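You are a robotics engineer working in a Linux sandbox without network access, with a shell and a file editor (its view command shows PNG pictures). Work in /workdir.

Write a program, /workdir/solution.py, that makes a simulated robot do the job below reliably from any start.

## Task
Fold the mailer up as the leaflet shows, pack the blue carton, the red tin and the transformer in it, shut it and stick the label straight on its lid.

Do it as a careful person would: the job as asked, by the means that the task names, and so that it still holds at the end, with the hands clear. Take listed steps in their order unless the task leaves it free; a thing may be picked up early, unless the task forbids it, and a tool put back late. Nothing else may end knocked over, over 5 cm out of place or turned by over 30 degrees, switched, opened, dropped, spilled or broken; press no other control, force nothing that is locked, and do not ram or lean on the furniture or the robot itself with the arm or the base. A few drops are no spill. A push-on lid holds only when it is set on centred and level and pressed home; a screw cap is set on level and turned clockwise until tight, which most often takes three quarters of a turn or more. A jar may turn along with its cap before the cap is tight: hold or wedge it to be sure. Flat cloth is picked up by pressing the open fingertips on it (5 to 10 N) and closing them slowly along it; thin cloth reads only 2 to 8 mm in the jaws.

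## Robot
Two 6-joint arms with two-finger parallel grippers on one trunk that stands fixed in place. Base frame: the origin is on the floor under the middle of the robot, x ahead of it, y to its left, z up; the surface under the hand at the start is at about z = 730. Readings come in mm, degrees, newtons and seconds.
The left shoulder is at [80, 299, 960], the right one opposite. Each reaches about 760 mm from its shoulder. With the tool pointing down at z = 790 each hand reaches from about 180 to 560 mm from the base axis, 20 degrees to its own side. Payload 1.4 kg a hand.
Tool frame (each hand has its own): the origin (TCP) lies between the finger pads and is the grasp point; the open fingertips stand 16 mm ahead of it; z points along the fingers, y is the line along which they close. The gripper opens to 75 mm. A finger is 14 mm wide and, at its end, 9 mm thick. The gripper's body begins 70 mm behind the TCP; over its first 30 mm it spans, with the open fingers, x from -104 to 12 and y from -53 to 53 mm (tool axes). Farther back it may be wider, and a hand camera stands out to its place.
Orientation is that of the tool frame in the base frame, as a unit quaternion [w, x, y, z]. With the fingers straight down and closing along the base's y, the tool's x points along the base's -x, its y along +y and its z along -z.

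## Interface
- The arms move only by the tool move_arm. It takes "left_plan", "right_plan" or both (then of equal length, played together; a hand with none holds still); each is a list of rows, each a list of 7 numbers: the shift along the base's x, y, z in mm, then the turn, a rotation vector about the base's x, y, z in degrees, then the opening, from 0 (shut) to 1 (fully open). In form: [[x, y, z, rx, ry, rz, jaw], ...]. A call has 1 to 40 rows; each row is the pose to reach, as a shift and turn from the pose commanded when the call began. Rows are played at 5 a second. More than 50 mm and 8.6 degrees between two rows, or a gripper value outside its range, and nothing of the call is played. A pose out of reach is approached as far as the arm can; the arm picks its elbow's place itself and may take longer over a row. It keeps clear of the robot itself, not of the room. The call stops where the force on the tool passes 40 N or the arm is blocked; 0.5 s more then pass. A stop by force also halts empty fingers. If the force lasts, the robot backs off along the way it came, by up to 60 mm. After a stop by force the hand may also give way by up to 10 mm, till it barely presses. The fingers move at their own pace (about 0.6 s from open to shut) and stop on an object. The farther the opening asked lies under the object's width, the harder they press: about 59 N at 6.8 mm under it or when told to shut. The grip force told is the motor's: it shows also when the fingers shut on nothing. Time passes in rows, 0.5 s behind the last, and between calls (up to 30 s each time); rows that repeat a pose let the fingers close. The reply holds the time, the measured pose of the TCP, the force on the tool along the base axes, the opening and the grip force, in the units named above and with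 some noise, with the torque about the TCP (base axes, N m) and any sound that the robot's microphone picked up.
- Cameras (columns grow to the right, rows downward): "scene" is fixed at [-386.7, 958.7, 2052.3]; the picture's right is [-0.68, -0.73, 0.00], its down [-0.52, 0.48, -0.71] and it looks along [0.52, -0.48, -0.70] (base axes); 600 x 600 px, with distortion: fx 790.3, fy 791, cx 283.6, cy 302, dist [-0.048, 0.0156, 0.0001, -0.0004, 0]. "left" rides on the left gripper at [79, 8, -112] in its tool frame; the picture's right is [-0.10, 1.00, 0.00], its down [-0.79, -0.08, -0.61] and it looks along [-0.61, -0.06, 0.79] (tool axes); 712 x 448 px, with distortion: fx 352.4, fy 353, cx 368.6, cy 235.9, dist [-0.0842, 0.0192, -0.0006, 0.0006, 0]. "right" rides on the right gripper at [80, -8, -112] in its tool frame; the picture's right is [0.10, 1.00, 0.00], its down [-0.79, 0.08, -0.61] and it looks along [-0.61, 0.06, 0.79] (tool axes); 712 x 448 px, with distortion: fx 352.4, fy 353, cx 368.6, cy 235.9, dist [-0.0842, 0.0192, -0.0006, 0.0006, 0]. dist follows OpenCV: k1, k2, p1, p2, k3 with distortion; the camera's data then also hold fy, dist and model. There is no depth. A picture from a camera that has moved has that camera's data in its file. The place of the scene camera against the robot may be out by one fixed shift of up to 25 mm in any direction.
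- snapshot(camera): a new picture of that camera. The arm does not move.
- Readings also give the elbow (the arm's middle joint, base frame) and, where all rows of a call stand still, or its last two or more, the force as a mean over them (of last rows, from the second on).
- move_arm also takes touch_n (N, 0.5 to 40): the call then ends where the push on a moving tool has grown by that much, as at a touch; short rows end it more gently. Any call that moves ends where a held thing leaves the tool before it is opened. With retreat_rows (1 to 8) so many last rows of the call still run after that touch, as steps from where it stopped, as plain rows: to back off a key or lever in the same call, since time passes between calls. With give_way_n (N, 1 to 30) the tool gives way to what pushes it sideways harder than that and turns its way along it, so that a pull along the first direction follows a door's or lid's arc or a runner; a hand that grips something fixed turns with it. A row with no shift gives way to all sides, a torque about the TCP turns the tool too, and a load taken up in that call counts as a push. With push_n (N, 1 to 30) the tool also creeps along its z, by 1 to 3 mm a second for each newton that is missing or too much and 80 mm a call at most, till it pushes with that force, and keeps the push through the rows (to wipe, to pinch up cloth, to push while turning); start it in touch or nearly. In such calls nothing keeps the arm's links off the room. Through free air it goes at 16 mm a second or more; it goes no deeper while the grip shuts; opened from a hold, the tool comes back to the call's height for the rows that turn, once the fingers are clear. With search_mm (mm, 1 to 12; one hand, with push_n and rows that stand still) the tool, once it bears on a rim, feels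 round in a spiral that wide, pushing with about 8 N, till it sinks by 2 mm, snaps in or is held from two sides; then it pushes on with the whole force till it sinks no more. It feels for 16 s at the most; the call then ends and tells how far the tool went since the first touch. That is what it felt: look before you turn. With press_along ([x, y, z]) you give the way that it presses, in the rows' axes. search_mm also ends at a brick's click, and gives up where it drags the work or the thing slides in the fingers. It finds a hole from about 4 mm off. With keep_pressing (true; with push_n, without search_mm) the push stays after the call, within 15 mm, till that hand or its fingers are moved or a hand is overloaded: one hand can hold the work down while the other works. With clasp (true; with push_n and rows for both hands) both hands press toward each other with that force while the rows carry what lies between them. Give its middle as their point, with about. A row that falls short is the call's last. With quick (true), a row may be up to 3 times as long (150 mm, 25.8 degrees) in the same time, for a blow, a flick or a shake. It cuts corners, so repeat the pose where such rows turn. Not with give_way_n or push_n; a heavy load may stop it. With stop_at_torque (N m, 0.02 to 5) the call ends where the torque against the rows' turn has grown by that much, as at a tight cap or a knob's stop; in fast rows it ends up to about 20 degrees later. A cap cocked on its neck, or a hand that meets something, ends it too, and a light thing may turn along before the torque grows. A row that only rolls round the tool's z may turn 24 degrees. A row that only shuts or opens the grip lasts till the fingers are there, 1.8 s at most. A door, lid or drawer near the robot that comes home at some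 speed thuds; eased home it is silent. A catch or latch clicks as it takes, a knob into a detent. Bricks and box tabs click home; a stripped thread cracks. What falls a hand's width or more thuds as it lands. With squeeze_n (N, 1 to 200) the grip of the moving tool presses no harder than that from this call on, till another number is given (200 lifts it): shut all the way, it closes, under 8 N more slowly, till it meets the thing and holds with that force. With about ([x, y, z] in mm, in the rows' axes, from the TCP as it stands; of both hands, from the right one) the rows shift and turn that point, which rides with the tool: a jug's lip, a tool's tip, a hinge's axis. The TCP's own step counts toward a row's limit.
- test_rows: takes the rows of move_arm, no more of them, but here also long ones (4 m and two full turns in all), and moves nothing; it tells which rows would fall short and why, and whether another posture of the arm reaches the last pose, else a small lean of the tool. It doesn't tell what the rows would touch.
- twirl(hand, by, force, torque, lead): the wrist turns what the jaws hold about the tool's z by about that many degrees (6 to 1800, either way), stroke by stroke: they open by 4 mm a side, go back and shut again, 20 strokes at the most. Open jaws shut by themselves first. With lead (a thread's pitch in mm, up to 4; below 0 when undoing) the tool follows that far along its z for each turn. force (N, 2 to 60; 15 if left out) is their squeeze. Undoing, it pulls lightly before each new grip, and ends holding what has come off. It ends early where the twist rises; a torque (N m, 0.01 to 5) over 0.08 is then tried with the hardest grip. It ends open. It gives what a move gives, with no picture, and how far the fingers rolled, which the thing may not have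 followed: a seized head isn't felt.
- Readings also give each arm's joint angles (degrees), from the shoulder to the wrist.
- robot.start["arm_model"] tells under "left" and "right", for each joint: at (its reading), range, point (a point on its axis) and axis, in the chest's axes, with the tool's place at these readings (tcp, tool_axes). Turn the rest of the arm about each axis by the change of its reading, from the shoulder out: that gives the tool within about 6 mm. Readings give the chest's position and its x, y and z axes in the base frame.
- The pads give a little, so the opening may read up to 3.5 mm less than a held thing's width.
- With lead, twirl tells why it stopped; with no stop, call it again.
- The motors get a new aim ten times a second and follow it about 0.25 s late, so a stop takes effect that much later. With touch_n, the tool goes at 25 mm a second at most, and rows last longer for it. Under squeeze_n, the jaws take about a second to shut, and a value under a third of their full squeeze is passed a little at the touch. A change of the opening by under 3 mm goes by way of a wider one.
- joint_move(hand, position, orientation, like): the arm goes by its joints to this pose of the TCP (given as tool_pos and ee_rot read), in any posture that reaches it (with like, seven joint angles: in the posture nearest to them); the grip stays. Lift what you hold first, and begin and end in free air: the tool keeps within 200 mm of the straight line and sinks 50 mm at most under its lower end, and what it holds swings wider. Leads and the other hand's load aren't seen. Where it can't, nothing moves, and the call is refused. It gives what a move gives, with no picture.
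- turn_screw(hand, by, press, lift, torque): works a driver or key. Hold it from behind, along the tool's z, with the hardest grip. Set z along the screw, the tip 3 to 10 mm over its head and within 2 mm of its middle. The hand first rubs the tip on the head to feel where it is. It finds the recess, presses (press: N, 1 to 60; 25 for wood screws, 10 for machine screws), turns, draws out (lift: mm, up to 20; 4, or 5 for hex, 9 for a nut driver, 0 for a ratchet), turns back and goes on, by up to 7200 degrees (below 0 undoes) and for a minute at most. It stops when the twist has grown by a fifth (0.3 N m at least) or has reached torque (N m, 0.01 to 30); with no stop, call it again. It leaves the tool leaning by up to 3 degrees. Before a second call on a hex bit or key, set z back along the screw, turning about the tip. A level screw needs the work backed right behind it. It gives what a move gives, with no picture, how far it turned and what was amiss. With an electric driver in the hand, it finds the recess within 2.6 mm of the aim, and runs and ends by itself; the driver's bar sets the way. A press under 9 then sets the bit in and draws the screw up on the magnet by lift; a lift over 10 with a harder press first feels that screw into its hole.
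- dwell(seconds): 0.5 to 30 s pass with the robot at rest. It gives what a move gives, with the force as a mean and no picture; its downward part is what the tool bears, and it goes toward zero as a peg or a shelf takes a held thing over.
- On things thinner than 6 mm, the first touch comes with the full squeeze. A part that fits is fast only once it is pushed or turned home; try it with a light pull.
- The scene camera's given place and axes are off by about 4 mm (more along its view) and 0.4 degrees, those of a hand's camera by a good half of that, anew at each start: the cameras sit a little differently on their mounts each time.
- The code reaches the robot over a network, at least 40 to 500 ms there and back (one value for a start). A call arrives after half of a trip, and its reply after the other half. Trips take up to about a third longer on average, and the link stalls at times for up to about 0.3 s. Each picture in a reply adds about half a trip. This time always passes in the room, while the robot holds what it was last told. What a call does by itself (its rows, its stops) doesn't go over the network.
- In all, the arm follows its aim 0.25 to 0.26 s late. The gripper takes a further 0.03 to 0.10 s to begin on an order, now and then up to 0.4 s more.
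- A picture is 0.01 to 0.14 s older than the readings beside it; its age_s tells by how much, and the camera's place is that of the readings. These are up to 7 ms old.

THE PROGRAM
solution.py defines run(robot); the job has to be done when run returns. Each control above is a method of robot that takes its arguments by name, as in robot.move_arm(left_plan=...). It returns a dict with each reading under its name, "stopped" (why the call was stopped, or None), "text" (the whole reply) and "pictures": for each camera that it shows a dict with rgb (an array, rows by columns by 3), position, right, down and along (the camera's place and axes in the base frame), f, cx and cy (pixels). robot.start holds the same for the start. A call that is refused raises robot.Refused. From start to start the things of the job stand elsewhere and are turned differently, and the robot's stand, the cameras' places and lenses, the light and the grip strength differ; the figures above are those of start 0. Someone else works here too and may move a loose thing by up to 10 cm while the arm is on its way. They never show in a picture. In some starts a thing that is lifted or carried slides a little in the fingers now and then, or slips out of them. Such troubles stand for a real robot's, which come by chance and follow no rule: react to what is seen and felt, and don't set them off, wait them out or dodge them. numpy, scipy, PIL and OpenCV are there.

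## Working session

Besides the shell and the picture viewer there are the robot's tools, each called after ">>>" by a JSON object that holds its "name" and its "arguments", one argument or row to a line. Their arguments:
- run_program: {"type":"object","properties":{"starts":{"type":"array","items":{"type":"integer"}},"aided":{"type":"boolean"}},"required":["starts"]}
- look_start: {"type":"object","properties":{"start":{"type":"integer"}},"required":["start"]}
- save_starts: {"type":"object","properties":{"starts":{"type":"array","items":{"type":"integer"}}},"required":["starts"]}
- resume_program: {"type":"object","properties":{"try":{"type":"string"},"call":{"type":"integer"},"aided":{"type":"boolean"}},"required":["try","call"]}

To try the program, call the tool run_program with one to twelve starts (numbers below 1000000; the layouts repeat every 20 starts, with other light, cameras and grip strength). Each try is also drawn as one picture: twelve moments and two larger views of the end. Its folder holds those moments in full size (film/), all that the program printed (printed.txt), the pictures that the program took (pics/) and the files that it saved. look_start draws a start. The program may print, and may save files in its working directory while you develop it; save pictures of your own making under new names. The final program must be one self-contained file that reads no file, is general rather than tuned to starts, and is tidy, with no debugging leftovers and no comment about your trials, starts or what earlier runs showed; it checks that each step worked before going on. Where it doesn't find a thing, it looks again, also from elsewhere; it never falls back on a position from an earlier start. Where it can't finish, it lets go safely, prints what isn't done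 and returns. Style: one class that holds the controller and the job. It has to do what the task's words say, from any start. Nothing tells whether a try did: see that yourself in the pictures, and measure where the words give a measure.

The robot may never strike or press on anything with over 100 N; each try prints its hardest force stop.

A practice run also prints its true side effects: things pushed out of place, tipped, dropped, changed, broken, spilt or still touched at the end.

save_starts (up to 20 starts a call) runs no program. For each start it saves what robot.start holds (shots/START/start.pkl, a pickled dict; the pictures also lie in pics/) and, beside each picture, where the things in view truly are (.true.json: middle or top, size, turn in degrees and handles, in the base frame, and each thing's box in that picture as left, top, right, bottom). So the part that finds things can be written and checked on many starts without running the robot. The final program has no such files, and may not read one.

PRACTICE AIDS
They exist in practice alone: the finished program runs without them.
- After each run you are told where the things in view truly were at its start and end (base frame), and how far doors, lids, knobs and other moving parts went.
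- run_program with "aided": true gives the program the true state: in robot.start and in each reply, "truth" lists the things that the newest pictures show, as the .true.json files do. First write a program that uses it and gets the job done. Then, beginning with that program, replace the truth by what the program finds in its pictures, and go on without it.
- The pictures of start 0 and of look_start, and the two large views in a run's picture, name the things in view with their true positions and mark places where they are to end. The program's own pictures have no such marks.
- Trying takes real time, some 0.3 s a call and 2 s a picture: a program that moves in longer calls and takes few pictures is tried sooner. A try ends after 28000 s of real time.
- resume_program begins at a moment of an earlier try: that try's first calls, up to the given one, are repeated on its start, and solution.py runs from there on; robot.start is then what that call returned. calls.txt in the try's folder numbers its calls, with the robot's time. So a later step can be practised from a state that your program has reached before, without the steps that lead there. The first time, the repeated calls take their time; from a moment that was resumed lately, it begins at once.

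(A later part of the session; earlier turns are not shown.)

```bash
cd /workdir; cat src/e_pack.py
```

```text
    # ---- the goods

    def fit_good(self, name, views, near, least=0.3):
        """A good's pose from views of it near a place, or from a pose that is about right; None where they disagree.

        It is taken to lie flat unless it reaches over the board's edge or does not look flat."""
        good = GOODS[name]
        x, y = near[:2] - self.home[:2]
        z = BOARD_Z + good.half_size[2] + CARD * np.all(np.abs(self.local(near[:3])[:2]) < (57, 84))
        yaws = range(0, 360, 30) if len(good.parts) > 1 and len(near) == 3 else [0]
        spread, yaw = ((8, 8, 3, 12, 5, 5), 0) if len(near) == 3 else ((4, 4, 3, 5, 5, 5), near[3])
        for loose in (0, 1)[int(x > 275 or y > 360):]:
            start = near if loose and len(near) > 3 else np.r_[near[:2], z, yaw, 0, 0]
            pose, quality = self.fit_thing(views, good.parts, start, np.multiply(spread, (1, 1, loose, 1, loose, loose)), yaws)
            if quality > least:
                return pose
        return None

    def find_good(self, name):
        """Looks for a good where it was last seen, then all over the left side of the board and in the mailer."""
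        colour, z = GOODS[name].parts[0].colour, BOARD_Z + 14
        places = [self.goods.pop(name)[:3]] if name in self.goods else []
        places += [self.placed([x, y, 14], self.home) for x, y in ((170, 260), (270, 160), (30, 290), (280, 340), (-60, 170))]
        for place in places + [self.placed([0, 0, 14])] + places:
            for _ in range(3):
                view = self.peek("left", place, (260, 300, 340))
                aimed, place = place, self.spot(view, colour, z, place, 260)
                if place is None or np.linalg.norm(place - aimed) < 35:
                    break
            pose = None if place is None else self.fit_good(name, [view], place)
            if pose is not None:
                self.goods[name] = pose
                return
        raise self.Failed(f"the {name} was not found")

    def grasps(self, name):
        """The ways to grip a good, the plainest first. Skewed or rolled jaws straighten it as they close."""
        good, pose, found = GOODS[name], self.goods[name], []
        square = len(good.parts) > 1
        for turn, skew, roll, pitch in product(range(0, 360, 90 if square else 15), (0, 10, -10, 20, -20)[:5 if square else 1],
                                               (0, 9, -9), range(good.pitches[0] % 6 + 6, 76, 6)):
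            heading, width = (pose[3] + turn + skew + 180) % 360 - 180, 2 * good.half_size[turn % 180 == 0]
            if abs(heading) < 125:
                awkward = abs(heading) / 10 + abs(pitch - np.clip(pitch, *good.pitches)) + 1.5 * abs(skew) + 3 * abs(roll)
                found.append((awkward, Grasp(self.turn(z=turn + skew) @ self.turn(x=roll), pitch, width,
                                             min(WIDE, width + 17 + abs(skew) / 2), 1 + abs(roll) / 4)))
        return [grasp for _, grasp in sorted(found, key=lambda pair: pair[0])]

    def over(self, name, grasp, up):
        """The open hand at some height on its way down to a good; far to the left it comes in under the bench."""
        pose = self.goods[name]
        frame = self.attitude(pose) @ grasp.turn
        rot, away = frame @ self.tilt(-grasp.pitch, 0, 0), np.interp(up, [20, 55], [0, 0.6]) * max(0, pose[1] - self.home[1] - 285)
        return Waypoint(pose[:3] + frame @ [-GOODS[name].offset, 0, grasp.height] - rot @ GRIP + [0, -away, up], rot, grasp.jaw)

    def pick(self, name, blocked):
        """Grips a good and lifts it; returns the tool's pitch on it and where it sits in the hand, or None.

        The tool's orientation is added to the blocked ones where it meets something on the way down."""
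        def over(up, jaw=None):
            return self.over(name, grasp, up)._replace(jaw=grasp.jaw if jaw is None else jaw)

        def room_of(choice):
            if any(np.linalg.norm(self.turn_between(rot, self.over(name, choice, 0).rot)) < 20 for rot in blocked):
                return -99
            return min(self.room("left", self.over(name, choice, up), boxes) for up in (0, 20, 45, 80))

        boxes = self.obstacles(but=name)
        room, grasp = self.best(self.grasps(name), room_of)
        self.check(room > -6, f"the {name} lies out of the hand's reach")
        try:
            self.travel("left", over(80))
            lag = self.settle("left", over(40), tolerance=1.5, tries=2)
            pose = self.fit_good(name, [self.look("left")], self.goods[name])
            if pose is None or np.linalg.norm(pose[:3] - self.goods[name][:3]) > 12:
                self.go("left", [over(80)])
                return None
            self.goods[name] = pose
            self.go("left", [self.moved(over(up), lag) for up in (35, 20, 0)], step=8, hold=1)
            self.check(self.pose("left")[0][2] - over(0).pos[2] < 6, "the hand stopped short")
        except self.Failed:
            blocked.append(over(0).rot)
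            self.go("left", [self.moved(self.here("left"), [0, -10, 25]), over(80)])
            self.resync()
            return None
        self.go("left", [self.moved(over(0, 0), lag)], hold=5, squeeze_n=30)
        pos, rot = self.pose("left")
        if abs(self.width("left") + 1 - grasp.width) > 5:
            self.go("left", [self.moved(over(0), lag)] * 2 + [over(up) for up in (20, 45, 80)], squeeze_n=200)
            return None
        self.go("left", [over(up, 0) for up in (20, 45, 80)], step=20)
        return grasp.pitch, (pose[:3] - pos) @ rot * [1, 0, 1]

    def stow(self, name, pitch, held):
        """Sets a good down in its place in the mailer, or beside it for a new grip where this one does not suit.

        Tells whether it was then seen in its place."""
        good, width = GOODS[name], self.width("left")
        (x, y), tool, lean, rest = good.slot, np.clip(pitch, *good.pitches), -good.slot[1] / 5, CARD
        if abs(pitch - tool) > 13:
            others = [self.local(pose[:3])[:2] for other, pose in self.goods.items() if other != name]
            x, y = max(((20, 225), (120, 240), (20, 300)), key=lambda spot: min(110, *np.linalg.norm(np.subtract(others, spot), axis=1)))
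            tool, lean, rest = np.clip(pitch, 15, 47), 0, 0
        rest += good.half_size[2] + 0.5 + 0.6 * good.half_size[0] * (abs(self.sin(pitch - tool)) + abs(self.sin(lean)))

        def put(ahead, z, jaw=0.0):
            return self.at([x + ahead, y, z], self.turn(x=-lean) @ self.tilt(-tool, 0, 0), jaw, held)

        self.travel("left", put(-4, 108), holding=name)
        if self.width("left") < width - 6 or width < 20:
            return False
        lag = self.settle("left", put(-3, 80), tolerance=1.5, tries=2)
        self.go("left", [self.moved(put(*place), lag) for place in ((-3, 45), (-2, rest + 6))], step=15)
        self.go("left", [self.moved(put(0, rest), lag)], step=3, hold=1)
        self.go("left", [self.moved(put(*place, width + 6), lag) for place in ((0, rest), (0, rest), (0, rest), (-3, 35), (-4, 108))],
                squeeze_n=200)
        self.goods[name] = np.r_[self.placed([x, y, rest]), self.box[2], 0, 0]
        self.travel("left", self.lookout("left"))
        views = self.locate(("lid",))
        pose = self.fit_good(name, [views[int(y > 0)]], self.goods[name][:3], least=0.18) if (x, y) == good.slot else None
        if pose is not None:
            self.goods[name] = pose
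        return pose is not None

    def stowed(self, name):
        """Whether a good lies flat in its place, clear of where the lid's flap and wings go."""
        good, pose = GOODS[name], self.goods[name]
        corners = self.local(np.vstack([part.corners for part in good.parts]) @ self.attitude(pose).T + pose[:3])
        return (np.linalg.norm(self.local(pose[:3])[:2] - good.slot) < 14 and corners[:, 0].min() > -54
                and np.abs(corners[:, 1]).max() < 76 and corners[:, 2].max() < 34)

    def pack(self, name):
        blocked = []
        for _ in range(7):
            if not self.stowed(name):
                grip = self.pick(name, blocked)
                if not (grip and self.stow(name, *grip)):
                    self.find_good(name)
        self.check(self.stowed(name), f"the {name} could not be packed")

    def pack_goods(self):
        self.reach("right", [self.lookout("right")])
        middle = self.placed([170, 260, 14], self.home)
        view = self.peek("left", middle, (340,))
        self.see_bench(view)
        spots = {name: self.spot(view, good.parts[0].colour, middle[2], middle, 260) for name, good in GOODS.items()}
        self.goods = {name: np.r_[spot, 0, 0, 0] for name, spot in spots.items() if spot is not None}
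        for name in reversed(GOODS):
            self.find_good(name)
        for name in GOODS:
            self.pack(name)
        self.travel("left", self.lookout("left"))

    # ---- the label

    def see_label(self, place, yaw):
        """The pose of the label where it lies level around a place, or None."""
        view = self.peek("right", place, (220, 260))
        place = self.spot(view, "white", place[2], place, 110)
        if place is None:
            return None
        pose, quality = self.fit_thing([view], LABEL, np.r_[place, yaw, 0, 0], (4, 4, 0, 4, 0, 0))
        return pose if quality > 0.5 else None

    def take_label(self):
        """Pinches the end of the label that overhangs its feeder, and peels it off."""
        def grip(ahead, up, jaw=0.0):
            turn = self.turn(z=pose[3])
            rot = turn @ self.tilt(-60, 0, 90)
            return Waypoint(pose[:3] + turn @ [ahead - 45, 0, up] - TIP * rot[:, 2], rot, jaw)

        poses = (self.see_label(self.placed([x, y, 75], self.home), self.home[2])
                 for x, y in ((170, -275), (120, -220), (200, -320), (170, -275)))
        pose = next((pose for pose in poses if pose is not None), None)
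        self.check(pose is not None, "the label was not found on its feeder")
        self.go("right", [grip(-50, 100, 30), grip(-35, 45, 30), grip(-25, 12, 30)])
        lag = self.settle("right", grip(11, 0, 30))
        self.go("right", [self.moved(grip(11, 0, jaw), lag) for jaw in (15, 0)], hold=4)
        self.go("right", [grip(9, 10), grip(4, 25), grip(-5, 50), grip(-20, 80)], step=8)

    def label_in_hand(self):
        """Shows the label to the left camera; returns its turn in the jaws and the place of its held end there, or None."""
        rot, tip = self.tilt(-50, 0, 90), self.placed([-20, LABEL_AT[1], 150])
        self.go("right", [Waypoint(tip + [0, 0, 20] - TIP * rot[:, 2], rot, 0), Waypoint(tip - TIP * rot[:, 2], rot, 0)])
        self.go("left", [self.gaze(tip + [75, -12, -24], self.tilt(-6, 12, -90), 280)._replace(jaw=0)], hold=1)
        pos, rot = self.pose("right")
        start = np.r_[pos + TIP * rot[:, 2] + self.turn(y=46) @ [34, 0, 0], 0, 0, 46]
        pose, quality = self.fit_thing([self.look("left")], LABEL, start, (3, 4, 0, 5, 0, 3))
        self.go("left", [self.lookout("left")._replace(jaw=0)])
        return (pose[3], (pose[:3] - 34 * self.attitude(pose)[:, 0] - pos) @ rot * [1, 0, 1]) if quality > 0.4 else None

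    def lay_label(self, skew, held):
        """Sets the label's far end on the lid, bends the rest down after it, and pins it while the sticky finger lets go."""
        def grip(x, z, jaw=0.0):
            return self.at([x, LABEL_AT[1], z], self.tilt(-50, 0, 90) @ self.turn(y=skew), jaw, held)

        along, path = (np.arange(50) + 0.5) / 50, []
        for slope, loose in ((46, 79), (36, 79), (26, 79), (16, 79), (8, 79), (0, 79), (0, 50), (0, 35)):
            bend = slope + (40 - slope) * along ** 2
            path.append((LABEL_AT[0] - 34 + loose * (1 - self.cos(bend).mean()), 61.5 + loose * self.sin(bend).mean()))
        lag = self.settle("right", grip(path[0][0], path[0][1] + 6))
        x, z = path[-1]
        self.go("right", [self.moved(grip(*p), lag) for p in path], step=5, hold=1)
        self.hold_down("left", (LABEL_AT[0] + 22, LABEL_AT[1]), self.tilt(14, 24, -90), 75, force=8, level=60)
        self.go("right", [self.moved(grip(x, z + 2, 7.5), lag), self.moved(grip(x, z + 5, 15), lag)], hold=2)
        self.go("right", [grip(x - 8, z + 5, 15), grip(x - 20, z + 8, 15), grip(x - 22, z + 30, 15)], step=5)
        self.go("left", [self.moved(self.here("left"), [0, 0, z]) for z in (0, 15)] + [self.lookout("left")._replace(jaw=0)])
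        self.go("right", [grip(-40, 140, 15), self.lookout("right")])

    def label_on_lid(self, views):
        """Whether the views show the label straight in its place."""
        pose, quality = self.fit_thing(views, LABEL, np.r_[self.placed([*LABEL_AT, 60]), self.box[2], 0, 0], (4, 4, 0, 4, 0, 0))
        return quality > 0.5 and abs(pose[3] - self.box[2]) < 5 and np.linalg.norm(self.local(pose[:3])[:2] - LABEL_AT) < 12

    def press_label(self):
        """Dabs the label down all over with both fingertips, from its middle line outward."""
        def tip(x, jaw, z, force=0.0):
            return self.at([LABEL_AT[0] + x, LABEL_AT[1], z], self.tilt(-3, 0, 0), jaw, (4, 0, TIP), (0, 0, -force))

        self.go("right", [self.parked("right")])
        self.reach("left", [tip(0, 0, 115), tip(37, 0, 75)])
        for jaw, way in ((0, -1), (26, 1), (52, -1)):
            self.go("left", [tip(x, jaw, z, force) for x in way * np.linspace(-37, 37, 6)
                             for z, force in ((69, 0), (64, 0), (60, 4), (59.5, 6), (59.5, 6), (69, 0), (69, 0))])
        self.go("left", [tip(-20, 52, 130)])

    def stick_label(self):
        for _ in range(3):
            self.take_label()
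            grip = self.label_in_hand()
            if grip:
                break
        self.check(grip, "the label did not come off its feeder")
        for _ in range(3):
            if grip:
                self.lay_label(*grip)
                grip = not self.label_on_lid(self.locate()) and self.label_in_hand()
        self.press_label()
        views = self.locate()
        self.check(self.support(views, {}, {"lid": 80}) > 0.55, "the lid came open again")
        self.check(self.label_on_lid(views), "the label does not lie straight in its place")

    # ---- the job

    def steps(self):
        return [("finding the mailer", self.calibrate), ("the front wall", self.raise_front), ("the back wall", self.raise_back),
                ("the right ears", self.fold_right_ears), ("the right wall", self.fold_right_side),
                ("the left wall", self.fold_left_side), ("packing the goods", self.pack_goods),
                ("the lid's wings", self.fold_wings), ("the tuck flap", self.crease_flap),
                ("shutting the lid", self.shut_lid), ("the label", self.stick_label)]

    def withdraw(self):
        """Lets go and takes both hands up and away."""
        for hand in HANDS:
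            for path in ([self.here(hand, max(30, self.width(hand)))] * 3,
                         [self.moved(self.here(hand, max(30, self.width(hand))), [0, 0, 60], back=50)], [self.parked(hand)]):
                try:
                    self.go(hand, path, squeeze_n=200)
                except (self.Failed, self.robot.Refused):
                    pass

    def work(self):
        steps = self.steps()
        for k, (name, step) in enumerate(steps):
            try:
                step()
            except (self.Failed, self.robot.Refused) as reason:
                print(f"Stopped: {reason}. Not done: {', '.join(name for name, _ in steps[k:])}.")
                self.withdraw()
                return
        self.both(lambda hand: [self.parked(hand)])
        print("The mailer is folded, packed, shut and labelled.")


def run(robot):
    Packer(robot).work()
```

```bash
cd /workdir; cat src/d_fold.py; cat dev/wrap.py; cat dev/res.sh dev/mk.sh
```

```text
    # ---- holding and feeling

    def check(self, holds, otherwise):
        if not holds:
            raise self.Failed(otherwise)

    def has_card(self, hand):
        return 0.7 < self.width(hand) < 6

    def hold_down(self, hand, place, rot, over, force=22, level=CARD):
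        """Presses on a lying panel with the shut fingers."""
        corner = min(((x, y, TIP) for x in (-6, 7) for y in (-7.5, 7.5)), key=lambda p: (rot @ p)[2])

        def tip(z, share=0.0):
            return self.at([*place, level + z], rot, 0, corner, (0, 0, -share * force))

        depth = 2
        self.reach(hand, [tip(z) for z in (over, 20, 12, 5, 2, -1)] + [tip(-depth, 0.7)], hold=1)
        for _ in range(4):
            missing = force - self.state[hand + "_wrist_force"][2]
            if missing < 4:
                break
            depth += missing / 5
            self.go(hand, [tip(-depth, 0.7)], step=2, hold=1)

    def hold_floor(self, hand):
        self.hold_down(hand, (-41, 47 * SIDE[hand]), self.tilt(-2, 21 * SIDE[hand], -86 * SIDE[hand]), 128)

    def leave_floor(self, hand):
        here = self.here(hand)
        self.go(hand, [self.moved(here, [4 * (z > 0), SIDE[hand] * y, z]) for y, z in ((0, 0), (0, 20), (25, 90), (110, 130))])

    def feel_board(self, hand, at_height, on_tool):
        """The height at which a fingertip's corner meets the board."""
        self.go(hand, [at_height(6)])
        for z in np.arange(0, -8, -1.5):
            self.go(hand, [at_height(z)], step=2, hold=1)
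            if self.state[hand + "_wrist_force"][2] > 4.5:
                break
        return self.fingertip(hand, on_tool)[2]

    def overshoot(self, hand):
        """How far the fingertips stand beyond their waypoint, in the mailer's axes."""
        (pos, rot), goal = self.pose(hand), self.goal[hand]
        return (pos - goal.pos + TIP * (rot - goal.rot)[:, 2]) @ self.turn(z=self.box[2])

    def follow(self, hand):
        """Takes the mailer to be where the hand that holds it has got to."""
        self.box[:2] = self.placed(self.overshoot(hand))[:2]
        self.goal[hand] = None

    # ---- front and back wall

    def front_grip(self, front, jaw=0.0, back=0.0, out=0.0, centred=False):
        """The right hand at the front wall's edge. Past the wrist's reach the jaws open and one finger presses on."""
        over = max(0, front - 122)
        jaw = max(jaw, 3 + 0.45 * over if over else 0)
        point = self.on("front", {"back": back, "front": front}, (-103.5 - 0.7 * out, 25 - 0.7 * out, 0), lying="back")
        return self.at(point + [0.1 * over, 0, 0], self.tilt(back + front - over - 90, -52, 90), jaw,
                       (0, max(CARD, 0 if centred else jaw) / 2, TIP), np.array([6.75, 0, -13.5]) * min(1, over / 20))

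    def ear_grip(self, back, jaw=0.0, tool=None, out=0.0, centred=False):
        """The left hand at the flat left ear of the back wall, which it turns the wall by."""
        tool = back if tool is None else tool
        over = max(0, tool - 122)
        jaw = max(jaw, 3 + 0.45 * over if over else 0)
        centred = centred or not jaw
        point = self.on("left back ear", {"back": back}, (101, 108 + out, centred * CARD / 2))
        return self.at(point - [0.1 * over, 0, 0], self.tilt(90 - tool + over, 32, 90), jaw,
                       (0, 0 if centred else -jaw / 2, TIP), np.array([-4, 0, -6]) * min(1, over / 8))

    def lift_floor(self):
        """With the back wall held down, rolls the floor up by the front edge; ends with that edge pinched.

        A first small lift leaves the edge a little off the board, and tells where it gives under the finger."""
        low, high, corner = self.tilt(-4, -34, 90), self.tilt(-27.3, -36, 71.7), (7, WIDE / 2, TIP)

        def flat(x, z, force=0.0):
            return self.at([x, 20, z], low, WIDE, corner, (force, 0, 0))

        def lifted(angle, share=1.0, sink=0.0):
            point = self.on("front", {"back": angle, "front": angle / 4}, (sink - 117.5, 20, 0), lying="back")
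            return self.at(point + [1 + give * np.interp(angle, [40, 75], [1, 0]), 0, board - 2],
                           self.blend(low, high, (angle - 25) / 35), WIDE, corner,
                           (share * np.interp(angle, [20, 45, 65], [7, 5, 2]), 0, 0))

        self.reach("right", [flat(-110, 70), flat(-121, 30)])
        board, give = self.feel_board("right", lambda z: flat(-121, z), corner), 0
        self.go("right", [flat(-121, board - 1)] + [flat(-116, board - 1, 7)] * 2 + [lifted(a) for a in (2, 5, 10, 16, 16)], step=10)
        give = self.overshoot("right")[0]
        if give > 11:
            self.go("right", [flat(-110, 70)])
            return False
        self.go("right", [lifted(a) for a in (19, 22, 22, 15, 8)] + [flat(-119, 4), flat(-122, 2), flat(-122, board - 2.5)], hold=1)
        self.go("right", [flat(-121, board - 1)] + [flat(give - 116, board - 1, 7)] * 2 + [lifted(a) for a in (2, 5, 10, 16)], step=10)
        self.go("right", [lifted(a, 1, max(0, a - 62)) for a in (22, 28, 34, 41, 48, 56, 64, 70, 76, 82)])
        self.wait(5)
        self.go("right", [lifted(a, 0.3, 20) for a in (70, 60, 50)])
        self.go("right", [self.front_grip(3, jaw, back=52) for jaw in (WIDE, 45, 19)])
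        self.go("right", [self.front_grip(3, back=52)], hold=3)
        return self.has_card("right")

    def make_room(self):
        """Pushes a blank that lies close to the robot outward, by the near edges of its inner walls."""
        way = min(NEAREST - self.box[0], 28)
        corner = {hand: (7, 7.5 * SIDE[hand], TIP) for hand in HANDS}

        def tip(hand, x, z):
            return self.at([x, SIDE[hand] * 185, z], self.tilt(3, 8 * SIDE[hand], -90 * SIDE[hand]), 0, corner[hand])

        if way > 4:
            self.move({h: self.via(h, tip(h, 0, 0).rot) + [tip(h, -62, 90), tip(h, -62, 20)] for h in HANDS})
            board = {h: self.feel_board(h, lambda z: tip(h, -62, z), corner[h]) for h in HANDS}
            self.both(lambda h: [tip(h, -62, board[h]), tip(h, way - 53, board[h]), tip(h, way - 60, 4), tip(h, way - 62, 40)], step=8)
            self.box[0] += way
            self.locate()

    def raise_front(self):
        for _ in range(3):
            self.make_room()
            self.hold_down("left", (95, 70), self.tilt(16, 37.2, -100.4), 78)
            lifted = any(self.lift_floor() for _ in range(3))
            here = self.here("left")
            self.go("left", [here, self.moved(here, back=30), self.moved(here, [-45, 70, 50], back=35)])
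            if lifted:
                break
            self.locate(("back", "lid"))
        self.check(lifted, "the front edge could not be lifted")
        path = [self.front_grip(front, back=back) for back, front in ((45, 12), (35, 28), (25, 45), (15, 63), (6, 80), (0, 90))]
        self.box[0] = min(self.box[0], self.home[0] + 4)
        self.go("right", path + [self.front_grip(a) for a in (92, 100, 112, 122)], hold=1)
        self.follow("right")
        self.go("right", [self.front_grip(a) for a in (127, 132, 138, 144, 149)], hold=1)
        self.wait(8)
        self.go("right", [self.front_grip(a, 16.5) for a in (144, 138, 130, 123, 115, 107, 99)]
                + [self.front_grip(88, 16.5, centred=True)])
        self.go("right", [self.front_grip(88, jaw, centred=True) for jaw in (7.5, 0)], hold=2)
        self.folds.update(front=84, back=40)
        self.check(self.has_card("right"), "the front wall did not stay in the hand")

    def raise_back(self):
        beside = self.ear_grip(40, WIDE, 80, out=60, centred=True)
        self.reach("left", [self.moved(beside, [0, 0, 60])]
                   + [self.ear_grip(45, 56, 77, out, centred=True) for out in (40, 0)], hold=1)
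        self.go("left", [self.ear_grip(back, jaw, max(75, back)) for back, jaw in (
            (40, 45), (50, 34), (60, 22.5), (70, 15), (80, 9), (82, 0))], hold=3)
        self.check(self.has_card("left"), "the back wall's ear was missed")
        self.go("right", [self.front_grip(88, jaw, out=out, centred=True) for jaw, out in (
            (7.5, 0), (16.5, 0), (16.5, 50), (16.5, 110))] + [self.parked("right")])
        self.go("left", [self.ear_grip(a) for a in (90, 100, 111, 122)], hold=1)
        self.follow("left")
        self.go("left", [self.ear_grip(a) for a in (127, 132, 138, 143)], hold=1)
        self.wait(8)
        self.go("left", [self.ear_grip(a, 16.5) for a in (138, 130, 123, 114, 105, 96)]
                + [self.ear_grip(a, jaw, out=out, centred=True) for a, jaw, out in ((85, 22.5, 0), (80, 30, 0), (80, 30, 70))])
        self.folds.update(back=74)
        self.locate(("front", "back", "lid"))
        self.check(self.folds["front"] > 70 and self.folds["back"] > 55, "the front and back wall do not stand")

    # ---- side walls

    def fold_ear(self, hand, wall):
        """Sweeps an ear in with the pad of one finger, well past square so that it stays in."""
        ear, side, end = f"{hand} {wall} ear", SIDE[hand], 1 if wall == "back" else -1
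        opening, postures = EAR_SWEEP[ear]

        def sweep(angle, share=1.0, up=0.0, jaw=None):
            folds = {**self.folds, ear: angle}
            gap = np.interp(angle, [25, 85, 100, 115], [opening, 10, 10, 0])
            point = end * np.interp(angle, [0, 70, 100, 150], [71, 79, 80, 78]), side * 136, -4.5
            rot = self.tilt(*(np.interp(angle, (-8, 40, 90, 150), column) for column in zip(*postures)))
            return self.at(self.on(ear, folds, point) + [0, 0, up], rot, gap if jaw is None else jaw,
                           (0, -end * (gap / 2 + 3.75), 14),
                           share * np.interp(angle, [0, 20, 160], [0, 1.5, 2.5]) * self.normal(ear, folds))

        start = sweep(-8 if wall == "back" else -14, 0)
        self.reach(hand, [self.moved(start, [end * x, side * y, z]) for x, y, z in (
            (5, 42, 95), (10, 30, 35), (10, 8, 8), (0, 0, 0))])
        self.go(hand, [sweep(a) for a in (0, 10, 20, 32, 45, 60, 75, 90, 102, 114, 126, 138, 155)], hold=18)
        up = -10 if hand == "left" else 0
        back = [sweep(a, share, up * k, 0) for a, share, k in (
            (140, 0.5, 0.2), (125, 0.3, 0.7), (110, 0.1, 1), (95, 0, 1), (78, 0, 1), (78, 0, 1), (78, 0, 1))]
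        self.go(hand, back + [self.moved(back[-1], [-8, side * 25, 10]), self.moved(back[-1], [-10, side * 45, 60])])
        self.folds[ear] = 91

    def secure_ear(self, hand, wall):
        """Folds an ear in, again if need be, till the hand's camera sees that it no longer stands out."""
        ear = f"{hand} {wall} ear"
        for _ in range(3):
            self.fold_ear(hand, wall)
            self.reach(hand, [self.lookout(hand)], hold=1)
            if self.support([self.look(hand)], {ear: 90}, {ear: 5}) > 0:
                return
            self.folds[ear] = 15
            self.leave_floor(OTHER[hand])
            self.locate(("front", "back", "lid", ear))
            self.hold_floor(OTHER[hand])
        raise self.Failed(f"the {ear} did not stay in")

    def slide_out(self):
        """Squares the mailer up by its front wall, far enough from the robot for the wrists to have room."""
        def grip(front, jaw=0.0, out=0.0):
            return self.front_grip(front, jaw, out=out, centred=True)

        self.reach("right", [grip(88, 34, 110), grip(86, 34, 50), grip(86, 34), grip(88, 22.5), grip(88, 11), grip(88)], hold=3)
        self.check(self.has_card("right"), "the front wall was missed")
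        self.box = np.array([max(352, self.home[0]), self.home[1], 0])
        self.go("right", [self.moved(grip(90), [0, 0, 3])], step=8, hold=2)
        self.go("right", [grip(90, 7.5), grip(90, 16.5), grip(90, 16.5, 50), grip(90, 16.5, 110)])

    def side_folds(self, hand, outer, top, inner):
        return {hand + " outer": outer, hand + " top": top, hand + " inner": inner}

    def crease_side(self, hand):
        """Lifts the side's far edge by friction, so that it stays up far enough for a finger to get under it."""
        side = SIDE[hand]
        rot, corner = self.tilt(-16, 2 * side, 0), (7, -7.5 * side, TIP)

        def tip(y, z, force=0.0):
            return self.at([-6, side * y, z], rot, 0, corner, (0, -side * force, 0))

        def edge(outer, top, inner, force=5.0, sink=1.5):
            point = self.on(hand + " inner", self.side_folds(hand, outer, top, inner), (0, side * 215.6, CARD / 2))
            return tip(side * point[1] - give, board + point[2] - CARD / 2 - sink, force)

        def catch():
            return [tip(221.5, board - 1)] + [tip(215 - give, board - 1, 5)] * 2 + [edge(1, 1, 1), edge(3, 3, 2), edge(5, 5, 4)]

        self.reach(hand, [tip(222, 110), tip(222, 60)])
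        board, give = self.feel_board(hand, lambda z: tip(222, z), corner), 0
        self.go(hand, catch() + [edge(8, 7, 6)], step=10, hold=1)
        give = -side * self.overshoot(hand)[1] - 1.5
        if give > 9:
            return False
        self.go(hand, [tip(214, 15, 3), tip(220, 4), tip(223, 2), tip(223, board - 2.5)], hold=1)
        self.go(hand, catch() + [edge(7, 10, 7), edge(8, 20, 10, 4, 2.5), edge(8, 33, 12, 4, 3), edge(8, 48, 14, 3, 3)], step=10, hold=6)
        self.go(hand, [edge(5, 38, 8, 1, 3), edge(0, 27, 2, 0, 3), tip(222, 26)], step=10)
        return True

    def rolling(self, hand, outer, curl, out=0.0):
        """The fingers on the inner wall as the side rises and curls in; they open to straddle the outer wall."""
        side, angle = SIDE[hand], outer + curl
        folds = self.side_folds(hand, outer, 0.75 * curl, 0.25 * curl)
        point = self.on(hand + " inner", folds, (-10, side * (158.5 + np.interp(angle, [36, 100, 240], [48, 38, 42])), -4.5))
        lean = np.interp(angle, [60, 130], [26, 30])
        gap = (96.3 - side * point[1] + np.interp(angle, [150, 200], [12, 0])) / self.cos(lean) - 3.75
        gap = np.interp(angle, [125, 160], [0, 1]) * np.clip(gap, 0, WIDE)
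        push = self.normal(hand + " inner", folds) * np.interp(angle, [30, 60, 130, 240], [0, 2, 2.5, 3])
        push[1] *= np.interp(angle, [100, 130], [1, 0])
        rot = self.turn(x=-side * lean) @ self.tilt(-np.interp(angle, [70, 170], [14, 19]), 0, 0)
        return self.at(point + [0, side * out, 0], rot, gap, (0, -side * (gap / 2 + 3.75), 12), push)

    def closing(self, hand, curl, lean, depth, clear=1.0, force=2.5):
        """One finger outside the outer wall, the other on the inner wall as it swings down."""
        side, top = SIDE[hand], min(95, curl - 35)
        folds = self.side_folds(hand, 89, top, curl - top)
        point = self.on(hand + " inner", folds, (-12, side * (158.5 + depth), -4.2))
        if curl > 155:
            point[2] = max(point[2], 62.4 + depth * self.cos(curl) + 4.2 * self.sin(curl))
        span = 94.3 + clear - side * point[1]
        gap = span / self.cos(lean) if lean > 0 else span * self.cos(lean) - (59.8 - point[2]) * self.sin(lean)
        gap = np.clip(gap - 3.75, 0, WIDE)
        return self.at(point, self.turn(x=-side * lean) @ self.tilt(-21, 0, 0), gap, (0, -side * (gap / 2 + 3.75), 12),
< truncated lines 264-342 >
...e_walls()
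        self.go("right", [self.rolling("right", 85, curl) for curl in (72, 90)], step=12)
        self.latch_side("right")
        self.go("left", [self.ear_grip(a, jaw, out=out, centred=True) for a, jaw, out in (
            (88, 11, 0), (87, 22.5, 0), (87, 30, 0), (87, 30, 70))])
        self.seat_side("right")

    def fold_left_side(self):
        self.hold_floor("right")
        for wall in ("back", "front"):
            self.secure_ear("left", wall)
        self.raise_side("left")
        self.go("left", [self.rolling("left", 85, curl) for curl in (72, 90)], step=12)
        self.leave_floor("right")
        self.latch_side("left")
        self.seat_side("left")

    # ---- the lid

    def fold_wings(self):
        """Pinches both wings up, then squeezes them against the lid so that they stay square to it."""
        def posture(hand):
            return self.tilt(0, 47, -90) if hand == "left" else self.tilt(0, -50, 90)

        def wing(hand, angle, x, y, z):
            return self.on(hand + " wing", {**self.folds, hand + " wing": angle}, (x, SIDE[hand] * y, z))

        def pinch(hand, angle, jaw=0.0, back=0.0):
            rot = self.turn(z=SIDE[hand] * angle) @ posture(hand)
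            return self.moved(self.at(wing(hand, angle, 187.5, 118, CARD / 2), rot, jaw), back=back)

        def claw(hand, angle, force=0.0, gap=42.0, out=0.0):
            return self.at(wing(hand, angle, 185.5, 115, 0) + [0, SIDE[hand] * out, 0], posture(hand), gap,
                           (-6, -SIDE[hand] * gap / 2, TIP), (0, -SIDE[hand] * force, 0))

        def release(hand, gap, out=0.0):
            point = self.on("lid", self.folds, (185.5, SIDE[hand] * 56, -gap / 12)) + [0, SIDE[hand] * out, 0.4 * out]
            return self.at(point, posture(hand), gap, (-6, SIDE[hand] * gap / 2, TIP))

        self.both(lambda h: [pinch(h, 0, 45, back=70), pinch(h, 0, 45)], hold=1)
        self.both(lambda h: [pinch(h, 0, 22.5), pinch(h, 0)], hold=3)
        self.check(all(map(self.has_card, HANDS)), "a wing of the lid was missed")
        self.both(lambda h: [pinch(h, angle) for angle in (15, 30, 45, 60, 72, 84)], hold=8)
        self.both(lambda h: [pinch(h, 70), pinch(h, 55), pinch(h, 48, 11), pinch(h, 46, 22.5), pinch(h, 46, 22.5, 50)])
        self.both(lambda h: [claw(h, 35, out=45), claw(h, 35, out=8)], hold=1)
        self.both(lambda h: [claw(h, *pose) for pose in ((45, 1), (60, 2), (75, 3), (90, 4), (105, 4))], step=12, hold=1)
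        self.both(lambda h: [claw(h, *pose) for pose in ((118, 4, 36), (130, 3, 29), (141, 2.5, 23), (152, 2, 17))], step=12, hold=1)
        self.wait(2)
        self.both(lambda h: [release(h, *pose) for pose in ((30,), (50,), (70,), (70,), (70,), (70, 40), (70, 100))], step=20)
        self.folds.update({hand + " wing": 88 for hand in HANDS})
        views = self.locate(("lid", "flap"))
        self.check(all(self.support(views, {}, {hand + " wing": 45}) > 0 for hand in HANDS), "the lid's wings did not stay in")

    def bend_flap(self):
        """Pinches the tuck flap over and presses it on with the rear finger; tells whether it went down far enough."""
        def grip(flap, jaw=0.0, back=0.0):
            point = self.on("flap", {**self.folds, "flap": flap}, (276, -35, CARD / 2))
            return self.moved(self.at(point, self.tilt(-flap, -54, 90), jaw, (0, 0, 12)), back=back)

        def press(flap, tool, force, jaw=60.0):
            point = self.on("flap", {**self.folds, "flap": flap}, (274, -35, 0))
            return self.at(point, self.tilt(-tool, -54, 90), jaw, (0, -jaw / 2, TIP), (0.27 * force, 0, -force))

        def height():
            return self.fingertip("right", (0, -30, TIP))[2]

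        rest = self.folds["flap"]
        self.reach("right", [grip(rest, 50, back=70), grip(rest, 50)], hold=1)
        self.go("right", [grip(rest, 22.5), grip(rest)], hold=3)
        if not self.has_card("right"):
            self.go("right", [grip(rest, 50)] * 3 + [grip(rest, 50, back=70)])
            return False
        self.go("right", [grip(a) for a in (15, 30, 45, 60, 74) if a > rest], hold=1)
        self.go("right", [press(77, 74, force, jaw) for jaw, force in ((7.5, 3), (22.5, 4.5), (37.5, 4.5), (60, 4.5))], hold=1)
        self.go("right", [press(87, 68, 5), press(99, 62, 5.3), press(112, 56, 5.3)], hold=1)
        bears = height() > 150
        for force in np.arange(6, 13, 0.8):
            if height() > 168:
                self.go("right", [press(112, 56, force)], hold=1)
        self.wait(4)
        bent = bears and height() < 168
        self.go("right", [press(100, 56, 3.5), press(80, 56, 1), press(58, 56, 0), self.moved(press(45, 52, 0), back=70)])
        self.folds["flap"] = 68 if bent else 36
        return bent

    def crease_flap(self):
        for _ in range(3):
            bent = self.bend_flap()
            self.locate(("lid",))
            if bent:
                return
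        raise self.Failed("the tuck flap did not stay bent")

    def shut_lid(self):
        """Grips lid and flap across their crease, carries the flap in behind the front wall and presses the lid down."""
        def posture(pitch):
            return self.turn(z=-5 - self.box[2]) @ self.tilt(-pitch, -66, 90)

        def ridge(lid, flap, push=(0, 0, 0), gap=None, depth=29):
            folds = {"back": 91.3, "lid": lid - 1.3, "flap": flap}
            point, opposite = self.on("flap", folds, (232 + depth, -25, 0)), self.on("lid", folds, (232 - depth, -25, 0))
            gap = gap or np.linalg.norm(point - opposite)
            return self.at(point, posture(max(-30, lid - 90 + flap / 2)), gap, (7, gap / 2, TIP), push)

        def carried(lid):
            return ridge(lid, 118, (3 * self.sin(lid - 30), 0, -3 * self.cos(lid - 30)))

        def pressed(lid, pitch, gap, force):
            folds = {"back": 91.3, "lid": lid - 1.3}
            return self.at(self.on("lid", folds, (203, -25, 0)), posture(pitch), gap, (7, -gap / 2, TIP),
                           force * self.normal("lid", folds))

        above = self.moved(ridge(-2, 50, gap=64, depth=32), [0, 0, 10])
        self.reach("right", [self.moved(above, [0, -80, 30]), above, ridge(-2, 56, gap=64, depth=32)], hold=1)
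        self.go("right", [ridge(lid, flap, (1, 0, -force), 64, 32) for lid, flap, force in (
            (-3, 68, 1), (-3, 80, 3), (-2, 92, 4), (0, 104, 5))], step=10, hold=1)
        self.go("right", [ridge(1, 107, (0, 0, -5), 50, 31), ridge(2, 112, (-0.5, 0, -4), 40, 30), carried(3)], hold=2)
        self.go("right", [carried(lid) for lid in (12, 21, 30, 38, 46, 54, 60)], step=10, hold=1)
        self.go("right", [carried(66), carried(73)], step=10, hold=1)
        self.go("right", [pressed(74, 34, 34, 3), pressed(74, 24, 42, 3), pressed(75, 14, 52, 3), pressed(76, 4, 60, 3)], hold=1)
        self.folds.update(front=84.5, back=91.3, lid=90, flap=89)
        for force in (9, 13, 17):
            self.go("right", [pressed(81, 0, 62, 5), pressed(86, 0, 62, 7), pressed(92, 0, 62, force)], step=8, hold=1)
            self.wait(4)
            self.go("right", [pressed(88, 0, 62, 0), pressed(70, 0, 62, 0), self.moved(pressed(70, 0, 62, 0), [0, 0, 50])])
            if self.support(self.locate(("front",)), {}, {"lid": 80}) > 0.55:
                return
            self.reach("right", [self.moved(pressed(70, 0, 62, 0), [0, 0, 50]), pressed(70, 0, 62, 0)])
        raise self.Failed("the lid did not stay shut")

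# ======== development wrapper
import pickle, os, sys, time, traceback
np.set_printoptions(precision=1, suppress=True, linewidth=170)
SHORT = {'front wall':'F','back wall':'B','lid':'lid','tuck flap':'flap','left lid wing':'wL','right lid wing':'wR',
 'left front ear':'eFL','right front ear':'eFR','left back ear':'eBL','right back ear':'eBR',
 'left outer wall':'oL','left wall top':'tL','left inner wall':'iL','right outer wall':'oR','right wall top':'tR','right inner wall':'iR'}
SHORT = {'mailer '+k:v for k,v in SHORT.items()}
class Count:
    def __init__(s, r): s.r = r; s.n = 0; s.start = r.start; s.Refused = r.Refused; s.T={}; s.now={}; s.note(r.start)
    def note(s,r):
        s.now={t['name']:t for t in r.get('truth',[])}; s.T.update(s.now)
    def __getattr__(s, k):
        f = getattr(s.r, k)
        def g(**kw):
            s.n += 1
            r = f(**kw); s.note(r)
            if k != 'snapshot':
                extra = [l for l in r['text'].split('\n') if l and not l.startswith(('clock', 'left_', 'right_', 'chest', 'left joints', 'right joints', 'stops so far')) and 'stops so far' not in l]
                if extra: log('   ! #%d' % s.n, ' | '.join(extra).replace('hand out of reach, approached as far as the arm can','SHORT').replace('; the commanded pose is now the measured one','')[:220])
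            return r
        return g
LOG=[None]
def log(*a):
    if LOG[0] is None: LOG[0]=open('log.txt','w')
    print(*a,file=LOG[0],flush=True)
def caller():
    f=sys._getframe(2)
    while f.f_code.co_name in('go','both','reach','move','settle','<lambda>','wait','look','<listcomp>','travel','peek'): f=f.f_back
    return '%s:%d'%(f.f_code.co_name,f.f_lineno-f.f_code.co_firstlineno)
class Dev(Packer):
    def __init__(s,robot,path=None):
        c=Count(robot)
        if path: c.start={**c.start,'pictures':{h:{'rgb':np.ones((9,9,3))+np.arange(9)[:,None,None]} for h in HANDS}}
        super().__init__(c); s.seen={}; s.offs=np.zeros(3); s.lastm=None; s.k=0
        if path:
            s.__dict__.update(pickle.load(open(path,'rb'))); s.robot.n=s.ncalls; s.robot.T={**s.T,**s.robot.T}
            s.goal={h:g and Waypoint(*g) for h,g in s.goal.items()}
    def save(s):
        s.wait(.5); s.ncalls=s.robot.n; s.T=s.robot.T
        D={k:v for k,v in s.__dict__.items() if k not in('robot','state','marks')}; D['goal']={h:g and tuple(g) for h,g in s.goal.items()}
        pickle.dump(D,open('step%d.pkl'%s.k,'wb'))
    def true_box(s):
        m=s.robot.T.get('mailer'); return np.array([*m['centre'][:2],m['yaw']+90.])+s.offs if m else None
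    def status(s,tag,hands=()):
        T=s.robot.now; t='#%d %s'%(s.robot.n,tag)
        if 'mailer' in T:
            m=(*np.array(T['mailer']['centre']).astype(int).tolist(),T['mailer']['yaw']+90,T['mailer']['tilt'])
            if m!=s.lastm: t+=' M(%d,%d,%d) y%g t%g'%m
            s.lastm=m
        for k,v in SHORT.items():
            if k in T and abs(T[k]['now']-s.seen.get(v,0))>=.9: s.seen[v]=T[k]['now']; t+=' %s=%.3g'%(v,T[k]['now'])
        for k in (*GOODS,'label'):
            if k in T:
                c=(*np.array(T[k]['centre']).astype(int).tolist(),T[k]['yaw'],T[k]['tilt'])
                if k in s.seen and np.abs(np.subtract(c,s.seen[k])).max()>1: t+=' %s(%d,%d,%d y%d t%d)'%(k[:4],*c)
                s.seen[k]=c
        for h in hands:
            g=s.goal[h]; p,R=s.pose(h); e=(g.pos+16*g.rot[:,2]-p-16*R[:,2])@s.turn(z=s.box[2]) if g else np.zeros(3)
            t+=' %s e(%.0f,%.0f,%.0f) F(%.0f,%.0f,%.0f) w%.1f'%(h[0],*e,*s.state[h+'_wrist_force'],s.width(h))
        log(t)
    def move(s,paths,**o):
        c=caller()
        try: super().move(paths,**o)
        finally:
            if c[:5]!='study': s.status(c,paths)
    def wait(s,seconds):
        c=caller(); super().wait(seconds)
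        if seconds>.5: s.status(c)
    def look(s,cam):
        c=caller(); n=s.robot.n; v=super().look(cam)
        if s.robot.n>n+3: log('  unsteady',c,(s.robot.n-n+1)//2)
        if c[:5]!='study' or getattr(s,'keep_all',0):
            D={k:x for k,x in v.items() if k not in('redness','warmth','card','blue','red','yellow','grey','white')}; D['rgb']=np.clip(v['rgb'],0,255).astype(np.uint8)
            D.update(truth=s.robot.now,T=dict(s.robot.T),box=s.box,folds=dict(s.folds),offs=s.offs,caller=c,home=s.home)
            os.makedirs('views',exist_ok=True); pickle.dump(D,open('views/%03d_%s.pkl'%(s.robot.n,cam),'wb'))
            s.status('look '+cam)
        return v
    def fit_arms(s,views):
        r=super().fit_arms(views)
        if len(views)>12: log('  fit',len(views),r,s.error['left'][18:],s.error['right'][18:])
        return r
    def calibrate(s):
        super().calibrate(); t=s.true_box()
        if t is not None: s.offs=s.box-t; log('  calibrated',s.box,'offs',s.offs)
    def fit_mailer(s,views,box,loose):
        b,f,n=super().fit_mailer(views,box,loose); t=s.true_box()
        log('  located',b,'err',None if t is None else b-t,'n',n,' '.join('%s %.0f'%(k,f[k]) for k in loose))
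        return b,f,n
    def support(s,views,folds,rather_than):
        v=super().support(views,folds,rather_than); log('  support %.2f against'%v,rather_than); return v
    def fit_thing(s,views,parts,pose,*a,**k):
        x,q=super().fit_thing(views,parts,pose,*a,**k); name=next((n for n,g in GOODS.items() if g.parts is parts),'label'); t=s.robot.T.get(name)
        log('  fit',name[:4],s.local(x[:3]),x[3:],'q %.2f'%q,*(('err',x[:3]-t['centre']-[*s.offs[:2],0],'%.0f'%((x[3]-t['yaw']+45)%90-45)) if t else ()))
        return x,q
    def see_bench(s,v): super().see_bench(v); log('  bench',s.bench,'abs %.0f'%(s.bench+s.home[1]-s.offs[1]))
    def best(s,ch,f,enough=4.):
        ch=list(ch); r,c=Packer.best(ch,f,enough); who=sys._getframe(1).f_code.co_name; i=[x is c for x in ch].index(True)
        if who=='pick': log('  grasp h%d p%d%s r%.0f #%d'%((np.degrees(np.arctan2(c[0][1,0],c[0][0,0]))+s.goods[sys._getframe(1).f_locals['name']][3]+180)%360-180,c[1],' roll'*(c[4]>1),r,i))
        elif r<enough or who=='travel' and i>0: log('  %s #%d r%.0f'%(who,i,r))
        return r,c
    def work(s,last=99):
        steps=s.steps()
        while s.k<min(last,len(steps)):
            log('== step',s.k,steps[s.k][0],'call',s.robot.n,'clock %.0f'%s.state['clock'],'real %.0f'%(time.time()-T0))
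            steps[s.k][1](); s.k+=1; s.save()
        if s.k==len(steps): s.both(lambda h:[s.parked(h)]); log('DONE clock',s.state['clock'])
T0=time.time()
def run(robot):
    try: main(robot)
    except Exception as e:
        log('FAILED',repr(e),' < '.join('%s:%d'%(f.name,f.lineno) for f in traceback.extract_tb(e.__traceback__)[::-1][:6]))
        if not isinstance(e,Packer.Failed): log(traceback.format_exc()[-600:])
        for c in('scene',*HANDS): robot.snapshot(camera=c)
    log('real %.0f s'%(time.time()-T0))
#!/bin/bash
# res.sh RUN K [LAST]: build a resume program
cd /workdir; printf "def main(robot):\n    d=Dev(robot,'/workdir/runs/$1/step$2.pkl'); d.k>1 and d.locate(); d.work(${3:-99})\n" > dev/x_res.py; dev/mk.sh dev/x_res.py
python3 -c "import pickle; print('call',pickle.load(open('runs/$1/step$2.pkl','rb'))['ncalls'])"
#!/bin/bash
# mk.sh [experiment files]: builds solution.py from src/ (+ dev wrapper when files are given)
cd /workdir; cat src/[a-e]_*.py > dev/packer.py
if [ $# -gt 0 ]; then cat dev/packer.py dev/wrap.py "$@" > solution.py; else cp dev/packer.py solution.py; fi; python3 -m py_compile solution.py
```

```bash
cd /workdir; sed -n 262,346p src/d_fold.py; cat dev/x_all.py; cat dev/ed.py
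```

```text
        gap = np.clip(gap - 3.75, 0, WIDE)
        return self.at(point, self.turn(x=-side * lean) @ self.tilt(-21, 0, 0), gap, (0, -side * (gap / 2 + 3.75), 12),
                       self.normal(hand + " inner", folds) * [force, 0, force])

    def raise_side(self, hand):
        """Gets a finger under the side's far edge and carries the side up till its outer wall stands."""
        def low(outer, by, out=0.0):
            return self.moved(self.rolling(hand, outer, 40, out), [0, 0, -by])

        for _ in range(3):
            if self.crease_side(hand):
                self.go(hand, [low(-6, -10, 22), low(-6, 8, 22), low(-6, 8, 11)])
                self.go(hand, [low(0, 8, 3), low(8, 6), low(18, 4), low(32, 2)] + [self.rolling(hand, *angles) for angles in (
                    (46, 40), (60, 40), (75, 40), (84, 44), (85, 55))], step=12)
                views = [self.look(h) for h in HANDS]
                if self.support(views, self.side_folds(hand, 83, 40, 15), self.side_folds(hand, 10, 20, 5)) > 0:
                    return
            self.go(hand, [self.moved(self.here(hand), [0, 20 * SIDE[hand], 50])])
        raise self.Failed(f"the {hand} side did not come up")

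    def square_walls(self):
        """The left hand pushes the front wall upright and holds the back wall so, which lowers the ears' tips."""
        rot, here = self.tilt(-2, 25, -86), self.here("left")

        def behind(front, up=0.0):
            return self.at(self.on("front", {"front": front}, (-105, 55, -4.5)) + [0, 0, up], rot, 0, (0, 3.75, 14))

        self.go("left", [here, self.moved(here, [8, 0, 20]), self.moved(here, [8, 20, 75]), behind(55, 45), behind(60)])
        self.go("left", [behind(a) for a in (70, 80, 87, 92)], hold=1)
        self.go("left", [behind(80), behind(70), behind(66, 60), self.at([-50, 170, 150], rot)])
        self.reach("left", [self.moved(self.ear_grip(70, 60, 80, 60, centred=True), [0, 0, 60])]
                   + [self.ear_grip(72, 52, 80, out, centred=True) for out in (40, 0)], hold=1)
        self.go("left", [self.ear_grip(66, 34, 80), self.ear_grip(76, 19, 82), self.ear_grip(86, 9),
                         self.ear_grip(88), self.ear_grip(89)], hold=3)
        self.check(self.has_card("left"), "the back wall's ear was missed")

    def latch_side(self, hand):
        """Swings the inner wall down, squeezes it to the outer wall and draws it down till its tabs click."""
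        self.go(hand, [self.closing(hand, *pose) for pose in (
            (102, 27, 42), (112, 22, 43), (124, 12, 45), (135, 3, 47), (146, -5, 49), (156, -10, 50))], step=12)
        home = self.closing(hand, 181, -9, 48, clear=0, force=0)
        shut = home._replace(jaw=0)
        self.clicked = False
        self.go(hand, [self.closing(hand, 164, -10, 50), self.closing(hand, 171, -10, 49), self.closing(hand, 177, -10, 48, -1),
                       home._replace(jaw=home.jaw - 2.25), shut], hold=4, squeeze_n=45)
        self.go(hand, [shut], hold=4, squeeze_n=8)
        for depth, force in ((2, 5), (4, 9), (6, 12)):
            self.go(hand, [self.moved(shut, [0, 0, -depth])._replace(push=force * shut.rot[:, 2])], hold=2)
            if self.clicked:
                break
        self.go(hand, [self.here(hand, 0), self.here(hand, 26)], hold=2, squeeze_n=200)
        free = self.here(hand, 52)._replace(rot=self.turn(z=self.box[2]) @ self.tilt(-21, 0, 0))
        self.go(hand, [self.moved(free, [-5, 0, z]) for z in (8, 70, 110)])
        self.folds.update(self.side_folds(hand, 89, 82, 98), front=86, back=88)

    def seat_side(self, hand):
        """Checks that a rolled wall stands, and presses its top down level."""
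        def above(z, force=0.0):
            return self.at([-18, SIDE[hand] * 88.5, z], self.tilt(-21, 0, 0), 0, (7, 0, TIP), (0, 0, -force))

        views = self.locate(("front", "back", "lid"))
        self.check(self.support(views, {}, self.side_folds(hand, 55, 60, 45)) > 0, f"the {hand} wall did not latch")
        self.reach(hand, [above(130), above(80)])
        lag = self.settle(hand, above(68), tries=2) * [1, 1, 0]
        self.go(hand, [self.moved(above(z, force), lag) for z, force in ((65, 0), (62, 0), (60, 8), (58, 14), (56, 20))], hold=4)
        self.go(hand, [above(66), above(110)])
        self.check(self.clicked, f"the tabs of the {hand} wall did not click")
        self.folds.update(self.side_folds(hand, 89.5, 87, 93))

    def fold_right_ears(self):
        self.hold_floor("left")
        self.secure_ear("right", "back")
        self.leave_floor("left")
        self.slide_out()
        self.locate(("front", "back", "lid"))

    def fold_right_side(self):
        self.hold_floor("left")
        self.secure_ear("right", "front")
        self.raise_side("right")
        self.square_walls()
        self.go("right", [self.rolling("right", 85, curl) for curl in (72, 90)], step=12)
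        self.latch_side("right")
        self.go("left", [self.ear_grip(a, jaw, out=out, centred=True) for a, jaw, out in (
            (88, 11, 0), (87, 22.5, 0), (87, 30, 0), (87, 30, 70))])
def main(robot):
    Dev(robot).work()
import glob
def _find(a,f=None):
    hits=[(g,open(g).read()) for g in ([f] if f else sorted(glob.glob('/workdir/src/*.py')))]
    hits=[(g,s) for g,s in hits if a in s]
    if len(hits)!=1 or hits[0][1].count(a)!=1: print('NO UNIQUE MATCH',[(g,s.count(a)) for g,s in hits],repr(a[:70])); return None,None
    return hits[0]
def sub(a,b,f=None):
    g,s=_find(a,f)
    if g: open(g,'w').write(s.replace(a,b))
def span(a,z,b,f=None):
    g,s=_find(a,f)
    if g: i=s.index(a); j=s.index(z,i+1); open(g,'w').write(s[:i]+b+s[j:])
```

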